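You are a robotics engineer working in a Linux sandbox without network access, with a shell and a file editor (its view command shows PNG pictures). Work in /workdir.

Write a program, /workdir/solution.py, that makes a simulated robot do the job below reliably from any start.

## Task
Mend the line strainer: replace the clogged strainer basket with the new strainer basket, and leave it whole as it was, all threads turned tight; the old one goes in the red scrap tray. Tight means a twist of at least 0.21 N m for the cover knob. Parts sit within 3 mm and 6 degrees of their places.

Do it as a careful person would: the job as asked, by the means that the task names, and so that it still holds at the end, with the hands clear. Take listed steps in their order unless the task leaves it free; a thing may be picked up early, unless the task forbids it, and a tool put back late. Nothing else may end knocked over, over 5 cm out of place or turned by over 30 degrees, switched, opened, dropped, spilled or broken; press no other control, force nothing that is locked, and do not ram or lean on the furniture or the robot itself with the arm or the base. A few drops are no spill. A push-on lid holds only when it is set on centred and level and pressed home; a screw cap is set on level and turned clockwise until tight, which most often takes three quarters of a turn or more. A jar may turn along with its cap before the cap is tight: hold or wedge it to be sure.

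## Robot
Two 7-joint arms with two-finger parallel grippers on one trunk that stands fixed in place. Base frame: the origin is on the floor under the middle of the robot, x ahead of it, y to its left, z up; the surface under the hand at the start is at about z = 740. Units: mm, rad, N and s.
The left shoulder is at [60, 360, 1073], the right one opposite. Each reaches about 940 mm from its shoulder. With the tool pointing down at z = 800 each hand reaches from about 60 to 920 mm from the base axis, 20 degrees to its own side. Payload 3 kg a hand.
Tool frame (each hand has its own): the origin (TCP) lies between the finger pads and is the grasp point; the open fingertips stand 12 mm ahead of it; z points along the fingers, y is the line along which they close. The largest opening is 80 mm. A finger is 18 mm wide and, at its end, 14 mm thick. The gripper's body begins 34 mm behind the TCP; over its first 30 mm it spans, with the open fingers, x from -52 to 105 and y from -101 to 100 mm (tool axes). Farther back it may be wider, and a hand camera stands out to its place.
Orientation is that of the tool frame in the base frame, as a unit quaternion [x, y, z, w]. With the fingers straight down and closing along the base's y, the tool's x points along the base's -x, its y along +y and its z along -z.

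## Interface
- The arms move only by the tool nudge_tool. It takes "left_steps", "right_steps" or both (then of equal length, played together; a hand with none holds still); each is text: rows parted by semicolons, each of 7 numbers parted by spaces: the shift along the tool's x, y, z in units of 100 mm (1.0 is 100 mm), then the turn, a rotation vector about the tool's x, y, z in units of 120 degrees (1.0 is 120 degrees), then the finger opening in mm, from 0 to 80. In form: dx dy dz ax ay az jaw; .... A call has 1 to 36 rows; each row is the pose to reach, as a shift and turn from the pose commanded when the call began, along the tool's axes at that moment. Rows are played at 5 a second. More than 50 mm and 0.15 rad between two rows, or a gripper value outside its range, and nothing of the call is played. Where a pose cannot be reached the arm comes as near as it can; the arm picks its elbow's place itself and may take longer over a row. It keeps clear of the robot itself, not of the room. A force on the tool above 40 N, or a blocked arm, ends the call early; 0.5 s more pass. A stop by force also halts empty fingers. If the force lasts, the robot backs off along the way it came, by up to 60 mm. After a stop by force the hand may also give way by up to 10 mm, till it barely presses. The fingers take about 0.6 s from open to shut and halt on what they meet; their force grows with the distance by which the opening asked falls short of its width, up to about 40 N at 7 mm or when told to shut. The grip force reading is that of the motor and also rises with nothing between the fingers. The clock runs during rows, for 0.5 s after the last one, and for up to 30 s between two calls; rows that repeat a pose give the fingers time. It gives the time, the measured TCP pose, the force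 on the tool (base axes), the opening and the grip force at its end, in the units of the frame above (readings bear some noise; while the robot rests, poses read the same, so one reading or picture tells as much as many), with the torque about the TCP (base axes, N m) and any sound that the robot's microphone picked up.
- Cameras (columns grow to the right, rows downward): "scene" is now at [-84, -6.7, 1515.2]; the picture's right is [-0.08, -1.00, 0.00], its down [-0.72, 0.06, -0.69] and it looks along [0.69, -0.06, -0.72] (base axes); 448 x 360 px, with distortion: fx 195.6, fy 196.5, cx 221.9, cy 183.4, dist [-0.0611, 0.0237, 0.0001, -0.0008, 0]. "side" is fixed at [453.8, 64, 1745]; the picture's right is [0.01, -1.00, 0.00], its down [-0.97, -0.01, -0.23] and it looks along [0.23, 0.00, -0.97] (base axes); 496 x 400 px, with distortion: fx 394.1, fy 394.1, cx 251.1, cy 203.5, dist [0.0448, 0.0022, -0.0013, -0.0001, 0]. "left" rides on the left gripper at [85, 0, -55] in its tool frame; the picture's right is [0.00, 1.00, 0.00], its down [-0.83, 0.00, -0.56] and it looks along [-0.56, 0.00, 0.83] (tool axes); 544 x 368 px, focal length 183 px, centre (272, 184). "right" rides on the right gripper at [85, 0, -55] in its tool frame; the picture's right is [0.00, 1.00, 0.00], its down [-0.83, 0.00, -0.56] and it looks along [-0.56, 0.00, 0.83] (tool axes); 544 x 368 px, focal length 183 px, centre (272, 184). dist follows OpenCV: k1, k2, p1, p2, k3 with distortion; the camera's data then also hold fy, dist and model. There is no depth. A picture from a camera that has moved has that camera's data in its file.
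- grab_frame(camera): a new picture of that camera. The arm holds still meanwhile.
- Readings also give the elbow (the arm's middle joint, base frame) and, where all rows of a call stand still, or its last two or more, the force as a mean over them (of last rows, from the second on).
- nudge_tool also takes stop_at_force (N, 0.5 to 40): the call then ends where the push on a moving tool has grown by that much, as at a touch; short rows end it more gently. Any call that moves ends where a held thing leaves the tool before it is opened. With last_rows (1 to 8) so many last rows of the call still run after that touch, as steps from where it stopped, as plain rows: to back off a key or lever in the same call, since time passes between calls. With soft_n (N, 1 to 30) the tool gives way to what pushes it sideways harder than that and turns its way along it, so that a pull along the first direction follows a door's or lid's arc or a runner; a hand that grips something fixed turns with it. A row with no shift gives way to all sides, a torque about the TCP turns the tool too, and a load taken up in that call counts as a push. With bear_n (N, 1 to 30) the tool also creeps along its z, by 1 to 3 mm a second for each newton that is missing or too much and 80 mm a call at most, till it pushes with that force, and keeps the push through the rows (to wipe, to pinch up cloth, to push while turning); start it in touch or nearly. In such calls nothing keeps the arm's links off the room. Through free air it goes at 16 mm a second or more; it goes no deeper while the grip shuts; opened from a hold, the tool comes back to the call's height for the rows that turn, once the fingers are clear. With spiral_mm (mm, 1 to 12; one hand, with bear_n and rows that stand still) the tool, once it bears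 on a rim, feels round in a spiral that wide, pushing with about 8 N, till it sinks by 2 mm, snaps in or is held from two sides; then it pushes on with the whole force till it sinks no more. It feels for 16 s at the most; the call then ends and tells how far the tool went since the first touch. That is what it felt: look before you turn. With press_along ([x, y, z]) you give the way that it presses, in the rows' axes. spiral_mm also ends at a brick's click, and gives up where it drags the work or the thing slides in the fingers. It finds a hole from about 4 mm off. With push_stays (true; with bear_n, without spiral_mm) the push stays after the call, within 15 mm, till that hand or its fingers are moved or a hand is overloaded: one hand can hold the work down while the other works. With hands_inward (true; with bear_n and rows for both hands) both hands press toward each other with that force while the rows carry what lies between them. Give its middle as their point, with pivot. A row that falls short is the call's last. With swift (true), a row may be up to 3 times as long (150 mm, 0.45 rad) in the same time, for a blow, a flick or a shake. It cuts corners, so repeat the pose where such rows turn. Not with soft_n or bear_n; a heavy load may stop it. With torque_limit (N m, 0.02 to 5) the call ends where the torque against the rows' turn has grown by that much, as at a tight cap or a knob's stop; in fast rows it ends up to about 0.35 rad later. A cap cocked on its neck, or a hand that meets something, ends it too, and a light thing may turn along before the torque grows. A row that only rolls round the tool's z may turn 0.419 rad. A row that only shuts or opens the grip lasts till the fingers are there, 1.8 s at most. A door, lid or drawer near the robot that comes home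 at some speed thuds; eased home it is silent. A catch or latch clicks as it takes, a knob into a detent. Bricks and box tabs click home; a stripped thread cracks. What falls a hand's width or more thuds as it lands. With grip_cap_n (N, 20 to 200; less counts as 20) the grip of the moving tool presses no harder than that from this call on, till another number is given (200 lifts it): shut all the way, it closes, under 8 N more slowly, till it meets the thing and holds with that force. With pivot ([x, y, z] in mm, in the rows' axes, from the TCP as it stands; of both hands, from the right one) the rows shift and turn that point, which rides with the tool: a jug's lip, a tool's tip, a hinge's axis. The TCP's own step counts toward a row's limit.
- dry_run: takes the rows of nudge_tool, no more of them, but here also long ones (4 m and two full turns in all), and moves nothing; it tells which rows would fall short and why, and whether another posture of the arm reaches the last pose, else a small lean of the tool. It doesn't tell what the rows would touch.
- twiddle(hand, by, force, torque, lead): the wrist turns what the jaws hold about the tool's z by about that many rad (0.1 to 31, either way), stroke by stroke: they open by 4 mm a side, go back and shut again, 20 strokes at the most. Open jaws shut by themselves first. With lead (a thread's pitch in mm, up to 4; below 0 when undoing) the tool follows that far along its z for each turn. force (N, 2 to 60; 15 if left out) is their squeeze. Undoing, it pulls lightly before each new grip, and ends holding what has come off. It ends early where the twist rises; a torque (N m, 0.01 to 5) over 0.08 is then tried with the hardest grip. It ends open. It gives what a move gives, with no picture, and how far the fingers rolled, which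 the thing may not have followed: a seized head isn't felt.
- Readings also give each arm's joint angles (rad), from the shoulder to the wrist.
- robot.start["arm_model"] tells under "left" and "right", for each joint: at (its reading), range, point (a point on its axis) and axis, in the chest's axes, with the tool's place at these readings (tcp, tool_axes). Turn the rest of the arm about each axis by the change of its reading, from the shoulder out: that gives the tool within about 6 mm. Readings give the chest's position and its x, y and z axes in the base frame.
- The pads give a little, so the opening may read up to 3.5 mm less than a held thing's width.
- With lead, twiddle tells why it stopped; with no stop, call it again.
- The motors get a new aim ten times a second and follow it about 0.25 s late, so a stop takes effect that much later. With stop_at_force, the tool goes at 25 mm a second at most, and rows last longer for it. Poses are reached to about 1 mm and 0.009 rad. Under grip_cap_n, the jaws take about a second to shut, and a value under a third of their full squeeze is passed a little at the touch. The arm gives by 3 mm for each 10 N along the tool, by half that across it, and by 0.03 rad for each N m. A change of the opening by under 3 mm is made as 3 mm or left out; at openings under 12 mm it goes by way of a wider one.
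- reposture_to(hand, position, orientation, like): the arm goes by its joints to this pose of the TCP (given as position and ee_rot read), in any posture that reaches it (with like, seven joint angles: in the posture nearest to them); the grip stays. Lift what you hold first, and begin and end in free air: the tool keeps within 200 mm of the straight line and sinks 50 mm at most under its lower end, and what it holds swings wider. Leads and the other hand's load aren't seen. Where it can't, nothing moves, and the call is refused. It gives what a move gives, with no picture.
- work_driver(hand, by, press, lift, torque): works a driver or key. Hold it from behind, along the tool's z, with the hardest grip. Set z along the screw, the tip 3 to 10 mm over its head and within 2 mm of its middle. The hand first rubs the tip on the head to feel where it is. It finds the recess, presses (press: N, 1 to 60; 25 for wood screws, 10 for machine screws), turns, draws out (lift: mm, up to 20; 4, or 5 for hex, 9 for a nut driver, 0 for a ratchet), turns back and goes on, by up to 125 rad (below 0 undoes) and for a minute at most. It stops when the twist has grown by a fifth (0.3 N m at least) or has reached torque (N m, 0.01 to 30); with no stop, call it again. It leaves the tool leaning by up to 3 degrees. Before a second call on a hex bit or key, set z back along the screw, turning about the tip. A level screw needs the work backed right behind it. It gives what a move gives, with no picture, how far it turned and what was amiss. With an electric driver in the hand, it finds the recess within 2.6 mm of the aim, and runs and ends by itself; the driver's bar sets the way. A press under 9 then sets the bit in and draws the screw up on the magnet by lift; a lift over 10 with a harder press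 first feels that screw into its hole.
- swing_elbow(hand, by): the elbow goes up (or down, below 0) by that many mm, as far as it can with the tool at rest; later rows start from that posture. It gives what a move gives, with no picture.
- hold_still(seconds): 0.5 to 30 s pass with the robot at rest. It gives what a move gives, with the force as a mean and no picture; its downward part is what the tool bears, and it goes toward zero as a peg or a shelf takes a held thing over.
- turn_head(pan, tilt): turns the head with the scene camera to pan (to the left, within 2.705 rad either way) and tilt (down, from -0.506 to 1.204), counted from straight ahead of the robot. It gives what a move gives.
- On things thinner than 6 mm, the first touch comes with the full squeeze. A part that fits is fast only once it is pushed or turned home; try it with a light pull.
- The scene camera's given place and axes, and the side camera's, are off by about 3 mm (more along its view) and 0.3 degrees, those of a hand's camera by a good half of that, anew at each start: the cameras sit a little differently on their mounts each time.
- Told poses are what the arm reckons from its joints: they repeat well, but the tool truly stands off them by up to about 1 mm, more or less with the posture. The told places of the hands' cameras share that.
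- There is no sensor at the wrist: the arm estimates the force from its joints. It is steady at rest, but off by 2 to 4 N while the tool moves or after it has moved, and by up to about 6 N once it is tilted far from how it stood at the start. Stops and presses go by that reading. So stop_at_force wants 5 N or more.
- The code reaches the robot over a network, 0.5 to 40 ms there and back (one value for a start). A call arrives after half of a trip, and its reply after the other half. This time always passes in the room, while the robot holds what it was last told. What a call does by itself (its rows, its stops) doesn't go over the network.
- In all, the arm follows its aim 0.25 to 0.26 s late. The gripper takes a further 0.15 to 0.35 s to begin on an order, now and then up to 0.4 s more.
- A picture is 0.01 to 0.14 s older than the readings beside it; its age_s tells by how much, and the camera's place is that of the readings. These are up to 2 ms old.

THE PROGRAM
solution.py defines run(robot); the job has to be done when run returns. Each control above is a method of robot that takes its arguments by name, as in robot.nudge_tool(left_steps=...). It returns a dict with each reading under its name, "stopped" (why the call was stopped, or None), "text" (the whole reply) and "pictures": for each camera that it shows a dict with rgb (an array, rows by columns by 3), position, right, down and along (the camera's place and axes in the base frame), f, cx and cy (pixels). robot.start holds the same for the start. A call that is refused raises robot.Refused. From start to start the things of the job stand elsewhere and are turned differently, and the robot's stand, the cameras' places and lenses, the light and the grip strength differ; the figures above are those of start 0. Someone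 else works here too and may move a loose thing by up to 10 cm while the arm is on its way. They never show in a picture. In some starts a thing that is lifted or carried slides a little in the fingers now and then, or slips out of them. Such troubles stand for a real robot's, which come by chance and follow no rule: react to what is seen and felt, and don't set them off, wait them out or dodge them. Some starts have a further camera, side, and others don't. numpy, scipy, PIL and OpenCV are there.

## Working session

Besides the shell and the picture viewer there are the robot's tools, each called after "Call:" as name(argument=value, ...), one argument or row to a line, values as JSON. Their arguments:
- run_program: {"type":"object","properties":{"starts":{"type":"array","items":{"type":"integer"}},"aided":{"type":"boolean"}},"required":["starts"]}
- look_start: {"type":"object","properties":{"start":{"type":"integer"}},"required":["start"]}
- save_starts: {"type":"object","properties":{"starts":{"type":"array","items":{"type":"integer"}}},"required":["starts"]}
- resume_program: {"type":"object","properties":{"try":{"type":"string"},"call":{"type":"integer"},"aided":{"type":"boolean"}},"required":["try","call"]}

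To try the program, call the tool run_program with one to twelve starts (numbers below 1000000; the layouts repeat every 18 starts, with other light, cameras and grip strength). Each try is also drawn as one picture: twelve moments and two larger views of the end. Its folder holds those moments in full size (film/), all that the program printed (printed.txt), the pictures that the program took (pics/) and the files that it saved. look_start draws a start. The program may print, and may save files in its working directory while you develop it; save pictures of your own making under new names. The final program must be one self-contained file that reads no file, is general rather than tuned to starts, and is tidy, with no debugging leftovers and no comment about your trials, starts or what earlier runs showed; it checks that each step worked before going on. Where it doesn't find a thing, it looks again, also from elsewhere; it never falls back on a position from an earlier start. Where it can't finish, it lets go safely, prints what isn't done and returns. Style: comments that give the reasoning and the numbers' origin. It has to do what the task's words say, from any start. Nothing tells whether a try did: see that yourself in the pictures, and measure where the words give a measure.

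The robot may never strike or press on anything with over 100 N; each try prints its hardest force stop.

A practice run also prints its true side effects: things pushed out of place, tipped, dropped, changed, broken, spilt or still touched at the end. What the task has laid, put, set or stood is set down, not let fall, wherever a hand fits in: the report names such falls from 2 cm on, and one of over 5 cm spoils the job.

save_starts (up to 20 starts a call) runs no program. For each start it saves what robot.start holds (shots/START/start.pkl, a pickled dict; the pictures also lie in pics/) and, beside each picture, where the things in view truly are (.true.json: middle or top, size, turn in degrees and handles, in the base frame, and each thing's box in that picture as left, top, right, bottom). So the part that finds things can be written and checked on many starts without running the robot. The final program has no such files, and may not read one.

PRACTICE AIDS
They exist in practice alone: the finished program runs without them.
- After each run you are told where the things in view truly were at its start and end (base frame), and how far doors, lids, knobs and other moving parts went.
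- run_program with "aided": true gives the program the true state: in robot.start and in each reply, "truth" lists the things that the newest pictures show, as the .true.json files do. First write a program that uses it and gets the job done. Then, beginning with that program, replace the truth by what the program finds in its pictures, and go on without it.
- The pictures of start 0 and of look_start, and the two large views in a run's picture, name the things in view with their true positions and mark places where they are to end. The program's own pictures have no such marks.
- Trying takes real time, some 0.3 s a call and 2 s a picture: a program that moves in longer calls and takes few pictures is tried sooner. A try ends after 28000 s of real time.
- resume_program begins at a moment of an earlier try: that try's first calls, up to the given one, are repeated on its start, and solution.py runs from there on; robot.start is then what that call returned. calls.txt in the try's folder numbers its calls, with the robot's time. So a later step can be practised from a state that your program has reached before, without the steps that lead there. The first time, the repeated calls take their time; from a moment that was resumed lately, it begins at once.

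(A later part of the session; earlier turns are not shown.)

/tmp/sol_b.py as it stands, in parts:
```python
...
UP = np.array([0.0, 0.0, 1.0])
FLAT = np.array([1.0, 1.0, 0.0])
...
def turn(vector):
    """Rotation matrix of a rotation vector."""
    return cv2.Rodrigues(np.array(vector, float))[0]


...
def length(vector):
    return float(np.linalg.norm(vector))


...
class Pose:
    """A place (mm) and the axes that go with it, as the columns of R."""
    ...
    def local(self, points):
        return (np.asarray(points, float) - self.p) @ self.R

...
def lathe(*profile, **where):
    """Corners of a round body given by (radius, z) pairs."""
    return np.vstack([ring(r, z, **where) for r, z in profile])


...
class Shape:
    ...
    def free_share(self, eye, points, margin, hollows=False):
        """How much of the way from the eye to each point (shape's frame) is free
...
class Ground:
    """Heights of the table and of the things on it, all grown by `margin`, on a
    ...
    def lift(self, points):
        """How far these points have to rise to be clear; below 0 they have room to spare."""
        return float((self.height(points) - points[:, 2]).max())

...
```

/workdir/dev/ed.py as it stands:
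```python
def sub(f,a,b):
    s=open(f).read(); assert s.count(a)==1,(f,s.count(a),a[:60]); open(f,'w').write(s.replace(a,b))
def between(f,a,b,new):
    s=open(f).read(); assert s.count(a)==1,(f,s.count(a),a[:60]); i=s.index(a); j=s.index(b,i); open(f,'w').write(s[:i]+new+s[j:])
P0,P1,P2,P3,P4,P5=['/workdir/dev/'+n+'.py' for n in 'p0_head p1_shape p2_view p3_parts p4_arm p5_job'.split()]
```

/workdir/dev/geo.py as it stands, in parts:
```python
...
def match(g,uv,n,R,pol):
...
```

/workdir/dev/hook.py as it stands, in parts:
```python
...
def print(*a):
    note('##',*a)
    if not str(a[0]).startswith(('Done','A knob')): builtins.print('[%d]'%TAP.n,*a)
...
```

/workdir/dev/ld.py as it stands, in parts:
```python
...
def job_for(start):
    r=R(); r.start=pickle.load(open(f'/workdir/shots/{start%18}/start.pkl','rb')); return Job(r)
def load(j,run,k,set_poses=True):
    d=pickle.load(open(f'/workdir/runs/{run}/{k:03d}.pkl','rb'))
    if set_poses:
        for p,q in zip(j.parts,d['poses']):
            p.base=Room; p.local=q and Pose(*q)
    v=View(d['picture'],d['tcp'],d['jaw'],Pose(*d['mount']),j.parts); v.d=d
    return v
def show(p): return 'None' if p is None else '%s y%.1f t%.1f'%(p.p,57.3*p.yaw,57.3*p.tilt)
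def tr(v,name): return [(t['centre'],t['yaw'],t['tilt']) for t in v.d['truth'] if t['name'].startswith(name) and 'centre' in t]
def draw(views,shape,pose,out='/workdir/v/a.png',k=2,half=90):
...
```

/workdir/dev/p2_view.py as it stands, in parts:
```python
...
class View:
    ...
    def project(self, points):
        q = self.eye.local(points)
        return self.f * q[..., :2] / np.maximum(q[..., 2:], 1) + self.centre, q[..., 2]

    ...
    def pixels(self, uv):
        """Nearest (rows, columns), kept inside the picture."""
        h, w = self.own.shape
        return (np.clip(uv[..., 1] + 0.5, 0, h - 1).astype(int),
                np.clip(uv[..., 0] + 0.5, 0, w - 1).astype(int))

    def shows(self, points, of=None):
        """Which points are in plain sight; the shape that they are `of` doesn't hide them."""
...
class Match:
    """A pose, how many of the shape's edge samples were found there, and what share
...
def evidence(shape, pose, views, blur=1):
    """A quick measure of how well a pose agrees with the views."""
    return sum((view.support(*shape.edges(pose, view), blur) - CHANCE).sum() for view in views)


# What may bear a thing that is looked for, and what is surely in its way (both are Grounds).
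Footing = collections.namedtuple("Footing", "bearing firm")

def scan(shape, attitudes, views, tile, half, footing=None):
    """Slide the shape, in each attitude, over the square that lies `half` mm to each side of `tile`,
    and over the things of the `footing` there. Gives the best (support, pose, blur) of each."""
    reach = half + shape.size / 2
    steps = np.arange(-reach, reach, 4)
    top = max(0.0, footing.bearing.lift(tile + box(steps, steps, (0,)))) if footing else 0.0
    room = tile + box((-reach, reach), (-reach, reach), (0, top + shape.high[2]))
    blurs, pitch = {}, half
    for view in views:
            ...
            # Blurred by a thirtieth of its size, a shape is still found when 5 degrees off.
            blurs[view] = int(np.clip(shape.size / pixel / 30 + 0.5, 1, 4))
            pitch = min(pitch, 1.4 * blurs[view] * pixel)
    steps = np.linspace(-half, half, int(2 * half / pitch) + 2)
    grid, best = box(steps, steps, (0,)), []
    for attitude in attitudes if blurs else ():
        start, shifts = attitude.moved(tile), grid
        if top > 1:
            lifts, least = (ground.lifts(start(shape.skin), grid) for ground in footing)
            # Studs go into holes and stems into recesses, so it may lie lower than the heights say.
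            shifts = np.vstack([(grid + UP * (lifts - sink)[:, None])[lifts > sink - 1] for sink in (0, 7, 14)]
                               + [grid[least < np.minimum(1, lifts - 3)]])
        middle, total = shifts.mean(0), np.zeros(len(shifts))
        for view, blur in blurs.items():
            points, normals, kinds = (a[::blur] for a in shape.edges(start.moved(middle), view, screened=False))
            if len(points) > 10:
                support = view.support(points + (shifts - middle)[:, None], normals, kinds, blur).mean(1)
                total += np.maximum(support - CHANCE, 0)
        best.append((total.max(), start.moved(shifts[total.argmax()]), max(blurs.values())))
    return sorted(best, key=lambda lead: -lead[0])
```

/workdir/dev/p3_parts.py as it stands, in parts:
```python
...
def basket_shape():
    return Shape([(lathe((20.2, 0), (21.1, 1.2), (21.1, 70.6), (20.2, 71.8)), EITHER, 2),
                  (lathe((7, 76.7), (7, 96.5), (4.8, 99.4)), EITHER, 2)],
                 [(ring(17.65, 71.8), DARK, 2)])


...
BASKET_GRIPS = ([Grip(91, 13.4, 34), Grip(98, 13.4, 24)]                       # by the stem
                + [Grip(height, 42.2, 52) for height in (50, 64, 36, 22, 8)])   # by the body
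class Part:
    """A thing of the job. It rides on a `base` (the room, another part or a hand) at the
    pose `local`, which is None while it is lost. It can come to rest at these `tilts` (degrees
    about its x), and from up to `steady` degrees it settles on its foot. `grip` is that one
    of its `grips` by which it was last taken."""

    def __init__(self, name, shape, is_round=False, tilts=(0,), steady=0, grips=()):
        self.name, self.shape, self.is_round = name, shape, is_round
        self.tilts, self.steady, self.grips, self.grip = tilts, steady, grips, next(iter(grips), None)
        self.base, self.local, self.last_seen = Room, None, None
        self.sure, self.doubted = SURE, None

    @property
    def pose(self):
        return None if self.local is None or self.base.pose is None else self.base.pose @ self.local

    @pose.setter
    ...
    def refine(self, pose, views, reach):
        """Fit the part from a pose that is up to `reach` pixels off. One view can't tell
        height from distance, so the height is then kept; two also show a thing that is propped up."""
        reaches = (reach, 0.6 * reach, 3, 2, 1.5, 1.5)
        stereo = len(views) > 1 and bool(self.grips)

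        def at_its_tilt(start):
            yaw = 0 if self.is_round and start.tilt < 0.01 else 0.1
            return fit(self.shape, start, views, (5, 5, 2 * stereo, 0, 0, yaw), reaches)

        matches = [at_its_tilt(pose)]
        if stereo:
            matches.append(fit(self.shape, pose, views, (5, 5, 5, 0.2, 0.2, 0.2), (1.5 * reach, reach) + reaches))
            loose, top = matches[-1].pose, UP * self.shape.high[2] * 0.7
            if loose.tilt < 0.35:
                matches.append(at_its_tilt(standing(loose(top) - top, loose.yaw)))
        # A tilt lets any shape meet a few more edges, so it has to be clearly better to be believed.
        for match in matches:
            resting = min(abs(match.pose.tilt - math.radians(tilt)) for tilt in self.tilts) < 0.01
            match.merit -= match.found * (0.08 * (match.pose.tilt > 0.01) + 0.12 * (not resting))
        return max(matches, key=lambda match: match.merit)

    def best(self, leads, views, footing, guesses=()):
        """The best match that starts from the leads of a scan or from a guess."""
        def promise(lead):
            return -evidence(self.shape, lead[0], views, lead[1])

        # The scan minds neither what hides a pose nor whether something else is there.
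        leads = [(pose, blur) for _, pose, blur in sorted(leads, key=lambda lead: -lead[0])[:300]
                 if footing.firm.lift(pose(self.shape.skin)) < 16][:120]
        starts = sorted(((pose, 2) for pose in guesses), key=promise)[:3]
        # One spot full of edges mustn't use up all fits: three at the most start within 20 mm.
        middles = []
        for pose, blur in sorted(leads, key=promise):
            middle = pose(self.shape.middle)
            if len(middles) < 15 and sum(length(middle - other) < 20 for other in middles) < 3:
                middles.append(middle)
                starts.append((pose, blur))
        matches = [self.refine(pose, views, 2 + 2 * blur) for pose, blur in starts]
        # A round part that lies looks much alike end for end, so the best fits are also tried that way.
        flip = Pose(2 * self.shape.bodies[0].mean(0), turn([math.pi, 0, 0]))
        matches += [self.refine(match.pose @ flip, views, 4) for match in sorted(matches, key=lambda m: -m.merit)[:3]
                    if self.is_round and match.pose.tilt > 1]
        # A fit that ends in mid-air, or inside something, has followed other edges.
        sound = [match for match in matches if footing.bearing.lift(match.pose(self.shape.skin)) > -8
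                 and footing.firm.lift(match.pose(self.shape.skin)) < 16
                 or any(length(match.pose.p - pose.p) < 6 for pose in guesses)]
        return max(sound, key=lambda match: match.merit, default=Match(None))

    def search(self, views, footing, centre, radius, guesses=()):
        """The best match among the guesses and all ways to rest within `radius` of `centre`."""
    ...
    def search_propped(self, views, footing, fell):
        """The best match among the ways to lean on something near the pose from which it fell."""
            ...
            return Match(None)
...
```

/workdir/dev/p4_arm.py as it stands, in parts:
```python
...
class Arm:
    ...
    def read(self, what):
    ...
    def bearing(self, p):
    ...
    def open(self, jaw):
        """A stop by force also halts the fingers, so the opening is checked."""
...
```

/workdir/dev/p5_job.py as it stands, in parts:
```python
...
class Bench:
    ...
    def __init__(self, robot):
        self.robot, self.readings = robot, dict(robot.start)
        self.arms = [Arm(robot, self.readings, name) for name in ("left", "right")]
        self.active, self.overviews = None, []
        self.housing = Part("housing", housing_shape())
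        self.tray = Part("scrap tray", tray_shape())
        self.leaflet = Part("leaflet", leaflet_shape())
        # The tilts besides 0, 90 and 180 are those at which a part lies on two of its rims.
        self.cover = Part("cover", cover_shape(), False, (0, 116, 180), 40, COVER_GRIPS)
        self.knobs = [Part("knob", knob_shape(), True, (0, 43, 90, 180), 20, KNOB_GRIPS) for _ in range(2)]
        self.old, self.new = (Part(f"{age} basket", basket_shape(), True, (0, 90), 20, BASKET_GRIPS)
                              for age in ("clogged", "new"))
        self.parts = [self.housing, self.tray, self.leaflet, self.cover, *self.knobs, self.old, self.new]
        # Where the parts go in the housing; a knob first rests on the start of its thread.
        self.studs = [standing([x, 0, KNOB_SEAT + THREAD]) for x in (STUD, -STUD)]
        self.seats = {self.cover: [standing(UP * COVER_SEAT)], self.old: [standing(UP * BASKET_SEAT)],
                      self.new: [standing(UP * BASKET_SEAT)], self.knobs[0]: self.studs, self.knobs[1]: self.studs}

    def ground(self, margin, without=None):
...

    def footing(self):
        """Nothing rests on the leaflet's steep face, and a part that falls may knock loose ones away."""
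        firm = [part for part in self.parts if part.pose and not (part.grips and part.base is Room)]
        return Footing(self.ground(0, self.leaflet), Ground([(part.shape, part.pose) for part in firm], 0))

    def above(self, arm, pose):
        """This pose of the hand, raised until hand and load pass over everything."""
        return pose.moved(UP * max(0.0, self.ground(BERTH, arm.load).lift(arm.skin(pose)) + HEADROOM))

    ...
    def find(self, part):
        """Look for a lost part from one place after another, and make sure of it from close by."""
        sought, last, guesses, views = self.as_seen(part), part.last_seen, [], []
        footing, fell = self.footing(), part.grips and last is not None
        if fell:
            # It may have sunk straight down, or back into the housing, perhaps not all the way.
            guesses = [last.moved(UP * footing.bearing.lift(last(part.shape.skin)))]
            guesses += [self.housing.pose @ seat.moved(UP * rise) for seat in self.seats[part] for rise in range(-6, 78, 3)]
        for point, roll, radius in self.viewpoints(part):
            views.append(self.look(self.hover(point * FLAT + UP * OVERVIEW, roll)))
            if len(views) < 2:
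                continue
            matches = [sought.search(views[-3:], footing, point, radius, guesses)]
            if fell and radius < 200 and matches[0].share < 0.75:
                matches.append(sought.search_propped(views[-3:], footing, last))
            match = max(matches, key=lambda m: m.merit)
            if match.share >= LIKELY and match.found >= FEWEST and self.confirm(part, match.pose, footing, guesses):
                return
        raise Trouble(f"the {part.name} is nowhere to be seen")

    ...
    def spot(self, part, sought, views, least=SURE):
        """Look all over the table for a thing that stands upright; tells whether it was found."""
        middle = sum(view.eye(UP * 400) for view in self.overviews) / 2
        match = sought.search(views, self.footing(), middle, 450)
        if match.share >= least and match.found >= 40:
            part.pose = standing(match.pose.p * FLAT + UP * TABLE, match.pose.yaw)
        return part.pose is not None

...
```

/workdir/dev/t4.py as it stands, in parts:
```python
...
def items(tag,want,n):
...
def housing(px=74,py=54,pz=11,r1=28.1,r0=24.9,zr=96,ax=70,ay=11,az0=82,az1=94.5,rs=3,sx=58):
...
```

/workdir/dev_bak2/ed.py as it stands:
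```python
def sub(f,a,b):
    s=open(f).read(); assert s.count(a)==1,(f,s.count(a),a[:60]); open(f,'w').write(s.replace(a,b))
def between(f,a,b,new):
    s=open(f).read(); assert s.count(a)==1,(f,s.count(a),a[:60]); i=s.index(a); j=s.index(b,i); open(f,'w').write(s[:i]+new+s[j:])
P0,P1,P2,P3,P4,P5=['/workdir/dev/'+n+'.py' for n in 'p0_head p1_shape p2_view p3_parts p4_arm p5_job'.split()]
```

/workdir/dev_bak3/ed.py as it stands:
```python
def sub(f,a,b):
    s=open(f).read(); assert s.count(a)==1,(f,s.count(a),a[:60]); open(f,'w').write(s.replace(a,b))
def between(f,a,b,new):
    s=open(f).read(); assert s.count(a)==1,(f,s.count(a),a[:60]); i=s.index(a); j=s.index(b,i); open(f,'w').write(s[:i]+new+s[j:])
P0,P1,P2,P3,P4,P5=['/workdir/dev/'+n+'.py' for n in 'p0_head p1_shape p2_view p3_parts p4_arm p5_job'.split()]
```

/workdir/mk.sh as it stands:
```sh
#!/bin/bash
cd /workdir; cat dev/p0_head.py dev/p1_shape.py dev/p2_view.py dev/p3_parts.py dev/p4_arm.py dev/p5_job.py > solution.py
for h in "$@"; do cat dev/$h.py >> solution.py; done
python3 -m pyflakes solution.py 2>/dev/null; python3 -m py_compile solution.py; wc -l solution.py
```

```bash
cd /workdir && cut -c1-200 runs/038_start7/out.txt | sed -n '/slipped/,$p' | head -70; echo; cut -c1-200 runs/038_start31/out.txt | sed -n '/slipped/,$p' | head -50
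```

```text
[183 t403] ## Trying again: the clogged basket slipped out of the fingers
[190 t416]   search clogged basket pic 24 s0.78 f61 [906.9 154.  740.6] y0.0 t0.0 err [165.9 161.  -12.7] truetilt 10 11s
[196 t444]   search clogged basket pic 26 s0.77 f191 [908.2 156.5 740.6] y2.3 t0.1 err [167.1 163.6 -12.7] truetilt 10 2s
[196 t444]   accept clogged basket pic 26 True s0.79 f198 [908.1 156.6 740.5] y0.0 t0.0 err [167.1 163.6 -12.8] truetilt 10
[196 t444]  route clogged basket left lean 30->30 roll -0.0->0.3 h 91.0 to [ 610.3 -170.9  740. ] y-11.1 t0.0 6.9s
[199 t460]   accept clogged basket pic 27 True s0.68 f111 [908.2 156.4 740.5] y0.0 t0.0 err [167.2 163.4 -12.8] truetilt 10
[207 t479]   grip clogged basket pic 28 d [-0.4 -0.2 -0.4] rot [-0.1  0.3  0. ] err [-130.7 -164.3    8. ] truetilt 10
[209 t482]   let go clogged basket off [ 0.6 -0.2  0.2] F [-0.6  1.7  1.7]
[211 t485]  route clogged basket right lean 5->5 roll 0.0->0.1 h 91.0 to [ 837.  -141.4  744. ] y-7.9 t0.0 6.6s
[215 t502]   accept clogged basket pic 29 True s0.87 f185 [ 611.3 -171.3  740. ] y-11.1 t0.0 err [-129.7 -164.3  -13.3] truetilt 10
[223 t514]   grip clogged basket pic 30 d [2.1 0.9 0.1] rot [ 0.6 -1.3 -0. ] err [  97.4 -133.1   13.8] truetilt 10
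[223 t514]   accept scrap tray pic 30 True s0.77 f141 [ 833.8 -141.3  740. ] y97.4 t0.0 err [-2.2 -1.3 -0.5] truetilt 0
[225 t517]   let go clogged basket off [ 1.  -0.4  0.5] F [ 1.3 -1.9  3. ]
[228 t520]   accept clogged basket pic 31 True s0.85 f177 [ 832.3 -142.6  744. ] y-7.6 t0.0 err [  91.3 -135.6   -9.3] truetilt 10
[228 t520] ## Done: put the clogged basket in the scrap tray
[228 t520]  route new basket left lean 30->30 roll -0.0->-0.1 h 91.0 to [770.3  49.1 762. ] y-15.1 t0.0 1.1s
[232 t532]   accept new basket pic 32 False s0.08 f20 [908.6 155.9 740. ] y0.0 t0.0 err [ 76.6 297.9  -3.3] truetilt 0
[237 t542]   search new basket pic 34 s0.45 f81 [743.8  76.  850.8] y4.6 t98.4 err [-85.  168.9  50.6] truetilt 0 5s
[241 t561]   search new basket pic 36 s0.38 f79 [769.6  49.1 765.5] y89.3 t0.0 err [-62.4 191.1  22.2] truetilt 0 2s
[241 t561]   accept new basket pic 36 False s0.38 f79 [769.6  49.1 765.5] y89.3 t0.0 err [-62.4 191.1  22.2] truetilt 0
[244 t573]   search new basket pic 37 s0.45 f81 [743.8  76.  850.8] y4.6 t98.4 err [-85.  168.9  50.6] truetilt 0 18s
[248 t596]   search new basket pic 39 s0.33 f68 [769.5  48.8 765.6] y89.9 t0.0 err [-62.5 190.8  22.3] truetilt 0 1s
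[248 t596]   accept new basket pic 39 False s0.33 f68 [769.5  48.8 765.6] y89.9 t0.0 err [-62.5 190.8  22.3] truetilt 0
[250 t603]   search new basket pic 40 s0.62 f80 [399.4  73.2 753. ] y-179.9 t88.7 err [-432.7  264.8  -38.9] truetilt 0 41s
[254 t642]   search new basket pic 42 s0.40 f122 [384.7 145.5 763.6] y3.2 t95.9 err [-444.5  238.2  -34.5] truetilt 0 2s
[254 t642]   accept new basket pic 42 False s0.41 f125 [397.9  75.9 738.3] y0.0 t91.0 err [-434.1  267.6  -55.6] truetilt 0
[256 t646]   search new basket pic 43 s0.68 f56 [ 784.2 -116.5  767.5] y-0.5 t8.3 err [-42.   21.2  23.6] truetilt 0 43s
[262 t694]   search new basket pic 45 s0.38 f83 [772.3  43.4 762.5] y89.5 t0.0 err [-59.7 185.4  19.2] truetilt 0 1s
[262 t694]   accept new basket pic 45 False s0.38 f83 [772.3  43.4 762.5] y89.5 t0.0 err [-59.7 185.4  19.2] truetilt 0
[264 t701]   search new basket pic 46 s0.46 f62 [769.8  49.2 764.1] y90.0 t0.0 err [-62.2 191.2  20.8] truetilt 0 43s
[269 t746]   search new basket pic 48 s0.36 f80 [770.1  49.1 772.7] y89.9 t0.0 err [-61.9 191.1  29.4] truetilt 0 1s
[269 t746]   accept new basket pic 48 False s0.36 f80 [770.1  49.1 772.7] y89.9 t0.0 err [-61.9 191.1  29.4] truetilt 0
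[271 t749]   search new basket pic 49 s0.50 f125 [813.8 -57.3 831.6] y7.4 t89.7 err [-11.8  35.5  38.8] truetilt 0 28s
[276 t794]   search new basket pic 51 s0.38 f135 [ 845.  -155.   856.7] y-172.6 t90.0 err [ 6.6 36.3 63.7] truetilt 0 1s
[276 t794]   accept new basket pic 51 False s0.38 f135 [ 845.  -155.   856.7] y7.4 t90.0 err [ 6.6 36.3 63.7] truetilt 0
[279 t805]   search new basket pic 52 s0.47 f122 [811.  -61.2 818.3] y7.5 t90.0 err [-14.5  31.5  25.3] truetilt 0 33s
[284 t848]   search new basket pic 54 s0.48 f32 [769.6  48.6 752.8] y89.4 t0.0 err [-62.4 190.6   9.5] truetilt 0 1s
[284 t848]   accept new basket pic 54 False s0.48 f32 [769.6  48.6 752.8] y89.4 t0.0 err [-62.4 190.6   9.5] truetilt 0
[287 t863]   search new basket pic 55 s0.46 f33 [414.  170.3 760.8] y-174.4 t90.0 err [-422.9  361.8  -32.2] truetilt 0 33s
[291 t905]   search new basket pic 57 s0.33 f95 [389.7 209.8 754.6] y179.2 t87.8 err [-443.   302.2  -36.5] truetilt 0 1s
[291 t905]   accept new basket pic 57 False s0.33 f95 [389.7 209.8 754.6] y-0.8 t87.8 err [-443.   302.2  -36.5] truetilt 0
[295 t917]   search new basket pic 58 s0.58 f69 [ 805.8 -762.1  761.1] y177.5 t90.0 err [ -24.  -570.5  -31.9] truetilt 0 29s
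[299 t950] ## Trying again: the right arm falls 124 mm short
[306 t968]   search new basket pic 60 s0.45 f139 [745.   81.5 843.5] y-179.4 t103.4 err [-87.9 271.8  39. ] truetilt 0 6s
[310 t989]   search new basket pic 62 s0.34 f78 [768.9  49.3 767.1] y89.9 t0.0 err [-63.1 191.3  23.8] truetilt 0 1s
[310 t989]   accept new basket pic 62 False s0.34 f78 [768.9  49.3 767.1] y89.9 t0.0 err [-63.1 191.3  23.8] truetilt 0
[313 t1000]   search new basket pic 63 s0.38 f73 [870.3 -60.4 775.8] y-84.1 t90.0 err [-11.1  76.5 -17.2] truetilt 0 14s
[315 t1018]   search new basket pic 64 s0.52 f53 [906.4 -53.3 775.4] y-78.3 t90.0 err [ 25.8  78.6 -17.6] truetilt 0 37s
[320 t1063]   search new basket pic 66 s0.31 f82 [770.   50.  832.3] y89.9 t0.0 err [-62. 192.  89.] truetilt 0 2s
[320 t1063]   accept new basket pic 66 False s0.31 f82 [770.   50.  832.3] y89.9 t0.0 err [-62. 192.  89.] truetilt 0
[322 t1068]   search new basket pic 67 s0.55 f66 [741.  104.6 852.4] y9.1 t90.2 err [-83.2 197.6  59.2] truetilt 0 27s
[327 t1111]   search new basket pic 69 s0.36 f81 [769.   49.7 772.4] y89.9 t0.0 err [-63.  191.7  29.1] truetilt 0 1s
[327 t1111]   accept new basket pic 69 False s0.36 f81 [769.   49.7 772.4] y89.9 t0.0 err [-63.  191.7  29.1] truetilt 0
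[329 t1119]   search new basket pic 70 s0.50 f55 [823.  -42.  822.4] y7.2 t90.0 err [-2.8 50.7 29.4] truetilt 0 28s
[334 t1161]   search new basket pic 72 s0.50 f157 [817.1 -82.  822.2] y-171.2 t86.1 err [-7.3 11.  32.5] truetilt 0 1s
[334 t1161]   accept new basket pic 72 False s0.50 f157 [817.1 -82.  822.2] y8.8 t86.1 err [-7.3 11.  32.5] truetilt 0
[336 t1164]   search new basket pic 73 s0.51 f120 [815.3 -58.4 836.2] y7.7 t90.0 err [-10.   34.3  43.2] truetilt 0 30s
[340 t1206]   search new basket pic 75 s0.40 f33 [771.2  46.  756.7] y89.9 t0.0 err [-60.8 188.   13.4] truetilt 0 1s
[340 t1206]   accept new basket pic 75 False s0.40 f33 [771.2  46.  756.7] y89.9 t0.0 err [-60.8 188.   13.4] truetilt 0
[343 t1218]   search new basket pic 76 s0.57 f37 [418.9  29.2 761.6] y-5.5 t90.0 err [-417.9  121.7  -31.4] truetilt 0 35s
[347 t1258]   search new basket pic 78 s0.83 f65 [768.1  50.2 763.3] y90.0 t0.0 err [-63.9 192.2  20. ] truetilt 0 1s
[347 t1258]   accept new basket pic 78 True s0.83 f65 [768.1  50.2 763.3] y90.0 t0.0 err [-63.9 192.2  20. ] truetilt 0
[347 t1258]  route new basket left lean 0->0 roll -0.1->-0.1 h 91.0 to [770.3  49.1 762. ] y89.9 t0.0 3.1s
[350 t1271]   accept housing pic 79 True s0.59 f330 [769.9  49.5 740. ] y89.8 t0.0 err [-0.1 -0.5 -0.2] truetilt 0
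[350 t1271]   accept new basket pic 79 False s0.33 f49 [763.6  51.8 763.3] y89.8 t0.0 err [-68.4 193.8  20. ] truetilt 0
[355 t1280]   search new basket pic 81 s0.47 f93 [820.6 -46.6 833.7] y7.4 t89.5 err [-4.9 46.1 41.2] truetilt 0 11s
[360 t1321]   search new basket pic 83 s0.39 f83 [ 803.  -107.   804.2] y106.8 t111.8 err [15.1 48.5 -7.2] truetilt 0 1s
[360 t1321]   accept new basket pic 83 False s0.39 f83 [ 803.  -107.   804.2] y106.8 t111.8 err [15.1 48.5 -7.2] truetilt 0
[363 t1334]   search new basket pic 84 s0.47 f88 [ 830.5 -185.2  769.4] y-83.0 t90.0 err [ 47.9 -37.2 -23.6] truetilt 0 26s
[368 t1374]   search new basket pic 86 s0.37 f119 [ 872.7 -135.8  762.9] y178.4 t79.0 err [ 39.7 -42.6 -20.6] truetilt 0 1s

[210 t462] ## Trying again: the clogged basket slipped out of the fingers
[217 t474]   search clogged basket pic 31 s0.50 f147 [819.9 -48.  868.3] y-87.8 t109.5 err [37.1 -4.1 48.8] truetilt 8 10s
[221 t505]   search clogged basket pic 33 s0.78 f213 [732.3 -52.7 753.5] y0.6 t8.1 err [-1.  -0.2 -0.3] truetilt 8 1s
[221 t505]   accept clogged basket pic 33 True s0.78 f213 [732.8 -52.6 753.6] y92.9 t7.9 err [-0.9 -0.1 -0.1] truetilt 8
[221 t505]  route clogged basket right lean 8->0 roll -0.1->0.0 h 91.0 to [ 761.9 -236.   744. ] y85.6 t0.0 1.3s
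[226 t522]   accept clogged basket pic 35 True s0.83 f284 [733.5 -52.2 753.6] y91.5 t7.8 err [-0.5  0.2 -0.1] truetilt 8
[233 t538] ## Trying again: the clogged basket slipped out of the fingers
[240 t550]   search clogged basket pic 37 s0.41 f101 [804.9 -68.5 849.6] y180.0 t96.9 err [65.2 23.8 43.6] truetilt 0 14s
[244 t582]   search clogged basket pic 39 s0.36 f75 [768.6  -2.2 766.9] y92.8 t0.0 err [28.6 40.8 16.6] truetilt 0 2s
[244 t582]   accept clogged basket pic 39 False s0.36 f75 [768.6  -2.2 766.9] y92.8 t0.0 err [28.6 40.8 16.6] truetilt 0
[247 t593]   search clogged basket pic 40 s0.83 f73 [821.9 191.  740.3] y0.0 t0.0 err [ 81.9 234.  -10. ] truetilt 0 35s
[253 t634]   search clogged basket pic 42 s0.66 f55 [821.5 191.3 738.6] y0.4 t0.0 err [ 81.5 234.3 -11.7] truetilt 0 2s
[253 t634]   accept clogged basket pic 42 True s0.70 f61 [821.5 191.3 738.6] y178.2 t0.0 err [ 81.5 234.3 -11.7] truetilt 0
[253 t634]  route clogged basket left lean 0->0 roll -0.1->0.1 h 91.0 to [ 589.2 -200.9  740. ] y151.7 t0.0 32.1s
[256 t660]   accept clogged basket pic 43 False s0.00 f0 [821.5 191.3 738.6] y178.2 t0.0 err [ 81.5 234.3 -11.7] truetilt 0
[261 t668]   search clogged basket pic 45 s0.53 f157 [775.1  41.2 847.6] y-1.1 t109.5 err [ 36.8 131.   31. ] truetilt 0 7s
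[265 t694]   search clogged basket pic 47 s0.46 f29 [764.8  -2.5 755.8] y91.9 t0.0 err [24.8 40.5  5.5] truetilt 0 2s
[265 t694]   accept clogged basket pic 47 False s0.46 f29 [764.8  -2.5 755.8] y91.9 t0.0 err [24.8 40.5  5.5] truetilt 0
[268 t704]   search clogged basket pic 48 s0.71 f75 [821.8 191.3 740. ] y0.0 t0.0 err [ 81.8 234.3 -10.3] truetilt 0 29s
[272 t735]   search clogged basket pic 50 s0.85 f138 [821.3 191.6 739.6] y-2.1 t0.5 err [ 81.8 234.6 -10.7] truetilt 0 1s
[272 t735]   accept clogged basket pic 50 True s0.80 f158 [821.9 191.1 739.6] y179.1 t0.4 err [ 82.  234.5 -10.7] truetilt 0
[272 t735]  route clogged basket left lean 0->0 roll -0.1->0.1 h 91.0 to [ 589.2 -200.9  740. ] y151.7 t0.0 14.6s
[275 t758]   accept clogged basket pic 51 False s0.00 f0 [821.2 191.1 739.6] y179.1 t0.4 err [ 81.3 234.5 -10.7] truetilt 0
[280 t768]   search clogged basket pic 53 s0.84 f95 [821.8 191.2 740. ] y0.0 t0.0 err [ 81.8 234.2 -10.3] truetilt 0 7s
[284 t786]   search clogged basket pic 55 s0.81 f94 [821.9 190.9 739.9] y-1.7 t0.6 err [ 81.8 234.4 -10.4] truetilt 0 1s
[284 t786]   accept clogged basket pic 55 True s0.81 f94 [821.9 190.9 739.9] y178.3 t0.6 err [ 81.8 234.4 -10.4] truetilt 0
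[284 t786]  route clogged basket left lean 1->0 roll -0.1->0.1 h 91.0 to [ 589.2 -200.9  740. ] y151.7 t0.0 14.7s
[287 t810]   accept clogged basket pic 56 True s0.88 f30 [822.  191.  739.9] y178.3 t0.6 err [ 81.9 234.4 -10.4] truetilt 0
[294 t828]   grip clogged basket pic 57 d [ 1.4 -1.2 -0.2] rot [-0.8 -0.8 -0. ] err [-149.1 -159.5   11.9] truetilt 0
[296 t831]   let go clogged basket off [ 0.8 -0.2 -0.1] F [-0.8  0.9  0.5]
[298 t833]  route clogged basket right lean 0->0 roll -0.0->0.0 h 91.0 to [ 761.9 -236.   744. ] y145.6 t0.0 3.9s
[302 t847]   accept clogged basket pic 58 True s0.84 f178 [ 589.3 -199.2  740. ] y151.7 t0.0 err [-150.7 -156.2  -10.3] truetilt 0
[310 t858]   grip clogged basket pic 59 d [2.  0.3 0.1] rot [ 0.2 -1.3 -0. ] err [  23.3 -192.8   16.4] truetilt 0
[310 t858]   accept scrap tray pic 59 True s1.00 f167 [ 763.2 -234.2  740. ] y55.3 t0.0 err [ 0.2 -0.2 -0.5] truetilt 0
[312 t861]   let go clogged basket off [0.1 0.2 0.4] F [-0.8 -0.9 -0.2]
[315 t864]   accept clogged basket pic 60 True s0.86 f177 [ 761.5 -234.1  744. ] y145.4 t0.0 err [  21.5 -191.1   -6.3] truetilt 0
[315 t864] ## Done: put the clogged basket in the scrap tray
[315 t864]  route new basket left lean 5->5 roll -0.0->-0.0 h 91.0 to [769.2  -0.9 762. ] y-13.1 t0.0 3.7s
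[318 t876]   accept new basket pic 61 False s0.11 f22 [823.2 192.7 740. ] y0.0 t0.0 err [ 62.2 426.7  -3.3] truetilt 0
[323 t884]   search new basket pic 63 s0.53 f92 [739.6 100.6 832.9] y1.8 t90.5 err [-19.8 284.9  39.5] truetilt 0 6s
[327 t902]   search new basket pic 65 s0.44 f114 [768.   -1.9 776.8] y91.9 t0.0 err [  7.  232.1  33.5] truetilt 0 1s
[327 t902]   accept new basket pic 65 False s0.44 f114 [768.   -1.9 776.8] y-88.1 t0.0 err [  7.  232.1  33.5] truetilt 0
[330 t913]   search new basket pic 66 s0.54 f36 [560.2  76.3 778.8] y19.2 t90.0 err [-184.5  263.4  -14.2] truetilt 0 17s
[334 t941]   search new basket pic 68 s0.47 f36 [763.9  -0.1 762.6] y90.8 t0.0 err [  2.9 233.9  19.3] truetilt 0 1s
[334 t941]   accept new basket pic 68 False s0.47 f36 [763.9  -0.1 762.6] y-89.2 t0.0 err [  2.9 233.9  19.3] truetilt 0
[336 t948]   search new basket pic 69 s0.55 f81 [ 715.6 -206.2  789.9] y-33.3 t90.0 err [-18.1  69.3  -3.1] truetilt 0 32s
[342 t994]   search new basket pic 71 s0.53 f25 [770.6   0.6 754.9] y91.9 t0.0 err [  9.6 234.6  11.6] truetilt 0 1s
[342 t994]   accept new basket pic 71 False s0.53 f25 [770.6   0.6 754.9] y-88.1 t0.0 err [  9.6 234.6  11.6] truetilt 0
[344 t998]   search new basket pic 72 s0.67 f48 [ 705.5 -200.6  789.6] y-38.5 t90.0 err [-24.6  72.3  -3.4] truetilt 0 25s
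[348 t1035]   search new basket pic 74 s0.35 f39 [767.1   7.9 828.5] y85.2 t0.0 err [  6.1 241.9  85.2] truetilt 0 1s
```

```bash
cd /workdir && ./mk.sh && cat > /tmp/col.py <<'E'
exec(open('/workdir/dev/ld.py').read())
import random
runs=sorted(glob.glob('/workdir/runs/03[0-8]_start*')+glob.glob('/workdir/runs/02[2-9]_start*'))
res={'old':[],'new':[]}
ims=[]
for r in runs:
    st=int(r.split('start')[1]); j=job_for(st); run=os.path.basename(r)
    seen={'old':[],'new':[]}
    for f in sorted(glob.glob(r+'/[0-9][0-9][0-9].pkl'))[:70]:
        d=pickle.load(open(f,'rb'))
        for key,i,nm in (('old',6,'clogged'),('new',7,'new')):
            q=d['poses'][i] if len(d['poses'])>7 else None
            if not q: continue
            pose=Pose(*q); part=j.parts[i]
            t=[t for t in d['truth'] if t['name'].startswith(nm) and 'centre' in t]
            if not t or length(pose(part.shape.middle)-t[0]['centre'])>4 or length((pose.p-d['tcp'])*FLAT)>150: continue
            v=load(j,run,int(os.path.basename(f)[:3]))
            pts=lathe(*[(21.2,z) for z in range(10,66,5)]); 
            ok=(part.shape.free_share(pose.local(v.eye.p),pts,-.6)==1)&v.shows(pose(pts),part.shape)
            if ok.sum()<30: continue
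            c=np.median(v.rgb[v.pixels(v.project(pose(pts[ok]))[0])],0)
            tab=np.median(v.rgb[v.own==0],0)
            seen[key].append(((c[0]-c[2])/c.sum(),(tab[0]-tab[2])/tab.sum(),c.mean()))
    if seen['old'] and seen['new']:
        o,n=np.array(seen['old']),np.array(seen['new'])
        print(run,'old %.2f..%.2f (%d) v%.0f'%(o[:,0].min(),o[:,0].max(),len(o),o[:,2].mean()),'new %.2f..%.2f (%d) v%.0f'%(n[:,0].min(),n[:,0].max(),len(n),n[:,2].mean()),'table %.2f'%o[:,1].mean())
E
python3 /tmp/col.py 2>&1 | awk 'NR%2==1' | head -50
```

```text
1608 solution.py
022_start103 old 0.59..0.67 (3) v46 new 0.07..0.08 (9) v73 table 0.09
028_start115 old 0.63..0.74 (11) v40 new 0.09..0.11 (10) v82 table 0.13
028_start122 old 0.70..0.75 (3) v33 new 0.08..0.11 (11) v77 table 0.12
028_start124 old 0.65..0.68 (3) v42 new 0.07..0.13 (4) v76 table 0.10
029_start201 old 0.69..0.73 (3) v42 new 0.11..0.12 (4) v79 table 0.14
029_start203 old 0.66..0.68 (3) v51 new 0.06..0.09 (13) v90 table 0.12
029_start205 old 0.63..0.72 (9) v38 new 0.06..0.08 (9) v75 table 0.10
029_start207 old 0.63..0.69 (3) v43 new 0.08..0.09 (8) v70 table 0.10
029_start209 old 0.67..0.78 (10) v36 new 0.10..0.13 (14) v82 table 0.14
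029_start211 old 0.60..0.68 (3) v46 new 0.09..0.13 (10) v76 table 0.09
032_start213 old 0.67..0.74 (9) v37 new 0.10..0.13 (28) v88 table 0.14
032_start215 old 0.68..0.69 (3) v45 new 0.11..0.12 (4) v67 table 0.14
032_start217 old 0.68..0.71 (2) v46 new 0.12..0.14 (10) v94 table 0.14
034_start215 old 0.67..0.71 (2) v45 new 0.11..0.12 (6) v69 table 0.14
034_start219 old 0.68..0.71 (3) v37 new 0.08..0.08 (2) v95 table 0.10
035_start12 old 0.11..0.52 (6) v42 new 0.06..0.12 (20) v69 table 0.11
035_start215 old 0.10..0.54 (6) v54 new 0.10..0.12 (6) v77 table 0.14
035_start5 old 0.25..0.52 (5) v57 new 0.08..0.10 (10) v83 table 0.12
036_start14 old 0.15..0.55 (6) v54 new 0.09..0.13 (15) v96 table 0.17
036_start17 old 0.13..0.56 (6) v54 new 0.10..0.10 (3) v77 table 0.16
036_start7 old 0.26..0.40 (18) v58 new 0.10..0.12 (5) v78 table 0.12
037_start25 old 0.09..0.51 (4) v51 new 0.07..0.11 (11) v78 table 0.12
037_start30 old 0.13..0.54 (6) v52 new 0.06..0.12 (23) v78 table 0.13
037_start8 old 0.23..0.63 (2) v58 new 0.06..0.09 (5) v85 table 0.10
038_start28 old 0.09..0.46 (5) v60 new 0.10..0.11 (4) v105 table 0.13
```

```bash
cd /workdir && cat > /tmp/col2.py <<'E'
exec(open('/workdir/dev/ld.py').read())
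ims=[]
for run,ks in (('037_start30',range(1,70)),('038_start31',range(28,45))):
    j=job_for(int(run.split('start')[1]))
    for k in ks:
        try: v=load(j,run,k)
        except FileNotFoundError: break
        part=j.old; pose=part.pose
        t=tr(v,'clogged')
        if not pose or not t or length(pose(part.shape.middle)-t[0][0])>4 or length((pose.p-v.tool.p)*FLAT)>150: continue
        pts=lathe(*[(21.2,z) for z in range(10,66,5)]); 
        ok=(part.shape.free_share(pose.local(v.eye.p),pts,-.6)==1)&v.shows(pose(pts),part.shape)
        if ok.sum()<30: continue
        c=np.median(v.rgb[v.pixels(v.project(pose(pts[ok]))[0])],0)
        print(run,k,'%.2f'%((c[0]-c[2])/c.sum()),ok.sum(),v.d['load'],show(pose))
        im=(255*(v.rgb/255)**.7).astype(np.uint8); cc=np.clip(v.project(pose(part.shape.middle))[0].astype(int),90,[544-90,368-90])
        ims.append(im[cc[1]-90:cc[1]+90,cc[0]-90:cc[0]+90])
ims=ims[:10]; ims+=[ims[0]*0]*(10-len(ims))
cv2.imwrite('/workdir/v/a.png',np.vstack([np.hstack(ims[:5]),np.hstack(ims[5:])])[...,::-1])
E
python3 /tmp/col2.py
```

```text
037_start30 25 0.15 185 None [694.6   3.  761.6] y104.1 t90.0
037_start30 26 0.31 204 None [694.6   3.  761.6] y104.1 t90.0
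037_start30 27 0.13 90 6 [ 903.4 -137.6  814.1] y79.1 t90.3
037_start30 28 0.33 204 None [ 901.7 -138.   765.1] y79.3 t90.0
037_start30 29 0.54 204 None [ 901.7 -138.   765.1] y79.3 t90.0
037_start30 62 0.49 216 None [ 902.9 -137.7  764.9] y79.7 t90.0
038_start31 34 0.30 192 None [732.8 -52.6 753.6] y92.9 t7.9
```

View /workdir/v/a.png

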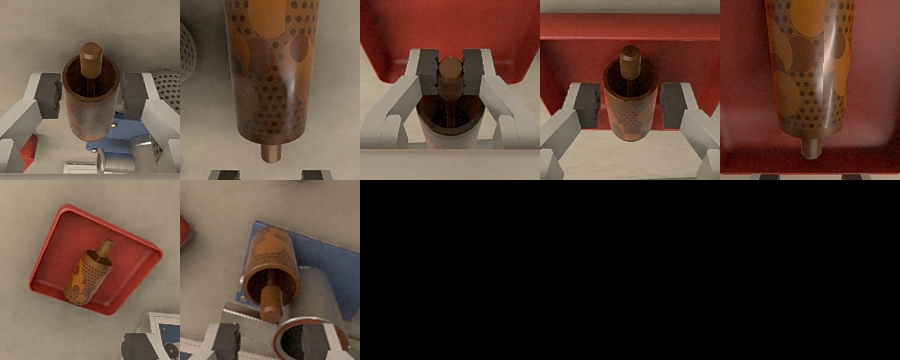

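```bash
cd /workdir && cat > /tmp/col.py <<'E'
exec(open('/workdir/dev/ld.py').read())
runs=sorted(glob.glob('/workdir/runs/03[0-8]_start*')+glob.glob('/workdir/runs/02[2-9]_start*'))
res={'old':[],'new':[]}
for r in runs:
    st=int(r.split('start')[1]); j=job_for(st); run=os.path.basename(r)
    for f in sorted(glob.glob(r+'/[0-9][0-9][0-9].pkl'))[:70]:
        d=pickle.load(open(f,'rb'))
        for key,i,nm in (('old',6,'clogged'),('new',7,'new')):
            q=d['poses'][i] if len(d['poses'])>7 else None
            if not q or d['load']==i: continue
            pose=Pose(*q); part=j.parts[i]
            t=[t for t in d['truth'] if t['name'].startswith(nm) and 'centre' in t]
            if not t or length(pose(part.shape.middle)-t[0]['centre'])>4 or length((pose.p-d['tcp'])*FLAT)>100: continue
            v=load(j,run,int(os.path.basename(f)[:3]))
            pts=pose(part.shape.skin); pts=pts[v.shows(pts,part.shape)]
            if len(pts)<30: continue
            c=v.rgb[v.pixels(v.project(pts)[0])]
            inh=length((pose.p-j.housing.pose.p)*FLAT)<5 if j.housing.pose else 0
            res[key].append((np.mean(c[:,0]>2*c[:,2]+5),len(pts),inh,run,os.path.basename(f)))
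for k,v in res.items():
    for inh in (0,1):
        w=sorted(x for x in v if x[2]==inh); a=np.array([x[0] for x in w])
        print(k,inh,len(w),[round(float(x),2) for x in np.percentile(a,[0,2,10,50,90,98,100])],(w[:3] if k=='old' else w[-3:]))
E
python3 /tmp/col.py 2>&1 | sed 's/np.float64//g' | cut -c1-420
```

```text
old 0 162 [0.33, 0.5, 0.63, 0.9, 1.0, 1.0, 1.0] [((0.3325242718446602), 412, False, '035_start13', '024.pkl'), ((0.37155963302752293), 218, False, '037_start8', '024.pkl'), ((0.43781094527363185), 201, False, '036_start5', '027.pkl')]
old 1 77 [0.39, 0.4, 0.6, 0.86, 0.92, 0.95, 0.97] [((0.38650306748466257), 163, True, '032_start218', '059.pkl'), ((0.39473684210526316), 228, True, '032_start218', '042.pkl'), ((0.40350877192982454), 228, True, '032_start218', '046.pkl')]
new 0 139 [0.0, 0.0, 0.0, 0.02, 0.05, 0.09, 0.13] [((0.08836206896551724), 464, False, '038_start31', '053.pkl'), ((0.12087912087912088), 91, False, '038_start31', '056.pkl'), ((0.12578616352201258), 159, False, '038_start31', '051.pkl')]
new 1 95 [0.0, 0.0, 0.01, 0.05, 0.15, 0.21, 0.22] [((0.21348314606741572), 89, True, '032_start216', '036.pkl'), ((0.21568627450980393), 102, True, '032_start212', '030.pkl'), ((0.2222222222222222), 99, True, '032_start217', '062.pkl')]
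```

```bash
cd /workdir && rm -rf dev_bak4 && cp -r dev dev_bak4 && python3 - <<'E'
exec(open('dev/ed.py').read())
between(P2,'# What may bear a thing that is looked for','def scan(','''def brown_share(shape, pose, views):
    """The share of the shape's picture that has twice as much red in it as blue."""
    skin = pose(shape.skin)
    colours = np.vstack([view.rgb[view.pixels(view.project(skin[view.shows(skin, shape)])[0])] for view in views])
    return np.sum(colours[:, 0] > 2 * colours[:, 2] + 5) / max(len(colours), 1)


class Footing:
    """What may bear a thing that is looked for and what is surely in its way (two Grounds), and the
    middles of its likes, which mustn't be taken for it. It may press 4 mm into a shape's sides."""

    def __init__(self, bearing, firm, likes):
        self.bearing, self.firm, self.likes = bearing, firm, likes
        firm.z = cv2.erode(firm.z, np.ones((5, 5), np.uint8))

    def has_room(self, shape, pose):
        return self.firm.lift(pose(shape.skin)) < 16 and all(length(pose(shape.middle) - p) > 15 for p in self.likes)


''')
sub(P2,'for ground in footing)','for ground in (footing.bearing, footing.firm))')
sub(P2,'+ [grid[least < np.minimum(1, lifts - 3)]])','+ [(grid + UP * least[:, None])[least < lifts - 3]])')
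sub(P3,'if footing.firm.lift(pose(self.shape.skin)) < 16][:120]','if footing.has_room(self.shape, pose)][:120]')
sub(P3,'and footing.firm.lift(match.pose(self.shape.skin)) < 16','and footing.has_room(self.shape, match.pose)')
sub(P3,'''        return max(matches, key=lambda match: match.merit)

    def best(''','''        match = max(matches, key=lambda match: match.merit)
        return match if self.brown[0] <= brown_share(self.shape, match.pose, views) <= self.brown[1] else Match(match.pose)

    def best(''')
sub(P3,'''    of its `grips` by which it was last taken."""

    def __init__(self, name, shape, is_round=False, tilts=(0,), steady=0, grips=()):
        self.name, self.shape, self.is_round = name, shape, is_round
''','''    of its `grips` by which it was last taken. Its picture is from `brown[0]` to `brown[1]` brown."""

    def __init__(self, name, shape, is_round=False, tilts=(0,), steady=0, grips=(), brown=(0, 1)):
        self.name, self.shape, self.is_round, self.brown = name, shape, is_round, brown
''')
sub(P5,'''        self.old, self.new = (Part(f"{age} basket", basket_shape(), True, (0, 90), 20, BASKET_GRIPS)
                              for age in ("clogged", "new"))
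''','''        # Only sludge tells the baskets apart: it shows brown over a third or more, bare steel over a fifth at most.
        self.old, self.new = (Part(f"{age} basket", basket_shape(), True, (0, 90), 20, BASKET_GRIPS, brown)
                              for age, brown in (("clogged", (0.2, 1)), ("new", (0, 0.35))))
''')
between(P5,'    def footing(self):','    def above(','''    def footing(self, sought):
        """Nothing rests on the leaflet's steep face, and a part that falls may knock loose ones away."""
        firm = [(part.shape, part.pose) for part in self.parts if part.pose and not (part.grips and part.base is Room)]
        likes = [part.pose(part.shape.middle) for part in self.parts if part.pose and part.name == sought.name]
        return Footing(self.ground(0, self.leaflet), Ground(firm, 0), likes)

''')
sub(P5,'footing, fell = self.footing(), part.grips','footing, fell = self.footing(part), part.grips')
sub(P5,'sought.search(views, self.footing(), middle, 450)','sought.search(views, self.footing(part), middle, 450)')
E
./mk.sh; cat > /tmp/t1.py <<'E'
exec(open('/workdir/dev/ld.py').read())
def test(run,ks,pre,idx,name,radius=140):
    j=job_for(int(run.split('start')[1])); part=j.parts[idx]
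    v0=load(j,run,pre); last=part.pose
    vs=[load(j,run,k) for k in ks]
    for p in (j.cover,*j.knobs):
        pass
    part.local=None
    f=j.footing(part); t=time.time()
    m=part.search(vs,f,last.p,radius); m2=part.search_propped(vs,f,last)
    print(run,ks,'last',show(last),'\n  ',['s%.2f f%d %s'%(x.share,x.found,show(x.pose)) for x in (m,m2)],tr(vs[-1],name),'%.0fs'%(time.time()-t))
test('038_start7',(23,24),22,6,'clogged')
test('038_start31',(36,37),35,6,'clogged')
test('038_start31',(30,31),29,6,'clogged')
E
python3 /tmp/t1.py
```

```text
1626 solution.py
038_start7 (23, 24) last [769.8  49.6 762. ] y89.8 t0.0 
   ['s0.49 f87 [787.  -88.5 800.8] y96.6 t102.1', 's0.28 f79 [741.4  24.7 814.6] y86.4 t36.0'] [([741.0, -7.0, 803.0], -91.0, 10)] 13s
038_start31 (36, 37) last [732.8 -52.6 753.6] y92.9 t7.9 
   ['s0.68 f154 [739.6 -42.8 751.6] y-2.6 t0.0', 's0.68 f153 [739.6 -42.8 751.3] y87.0 t0.0'] [([740.0, -43.0, 800.0], -85.0, 0)] 15s
038_start31 (30, 31) last [769.4  -0.8 762. ] y91.8 t0.0 
   ['s0.67 f156 [733.6 -52.1 754.1] y-2.8 t7.4', 's0.66 f155 [730.1 -56.  754.8] y94.1 t11.1'] [([736.0, -46.0, 803.0], -95.0, 8)] 13s
```

```bash
cd /workdir && cat > /tmp/t2.py <<'E'
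exec(open('/workdir/dev/ld.py').read())
run='038_start7'; j=job_for(7); part=j.old
vs=[load(j,run,k) for k in (23,24)]; part.local=None
print([show(p.pose) for p in j.parts[:2]],[v.tool.p for v in vs])
f=j.footing(part)
best=None
for a in np.radians(np.arange(0,360,30)):
    R=turn([.17*np.cos(a),.17*np.sin(a),0]); p=Pose(np.array([741,-7,803.])-R@part.shape.middle,R)
    m=part.refine(p,vs,5)
    if best is None or m.merit>best.merit: best=m
m=best; print(m.share,m.found,show(m.pose),f.firm.lift(m.pose(part.shape.skin)),f.bearing.lift(m.pose(part.shape.skin)),brown_share(part.shape,m.pose,vs),evidence(part.shape,m.pose,vs))
draw(vs,part.shape,m.pose,k=3,half=70)
E
python3 /tmp/t2.py
```

```text
['[770.3  49.1 740. ] y89.9 t0.0', '[ 837.  -141.4  740. ] y97.2 t0.0'] [array([730.1, -11.7, 990.1]), array([730.7, -11. , 990.3])]
0.7587939698492462 151 [733.   -9.1 753.1] y2.0 t10.1 16.143817564398887 28.018844297908572 0.7056396148555708 129.28155836809162
```

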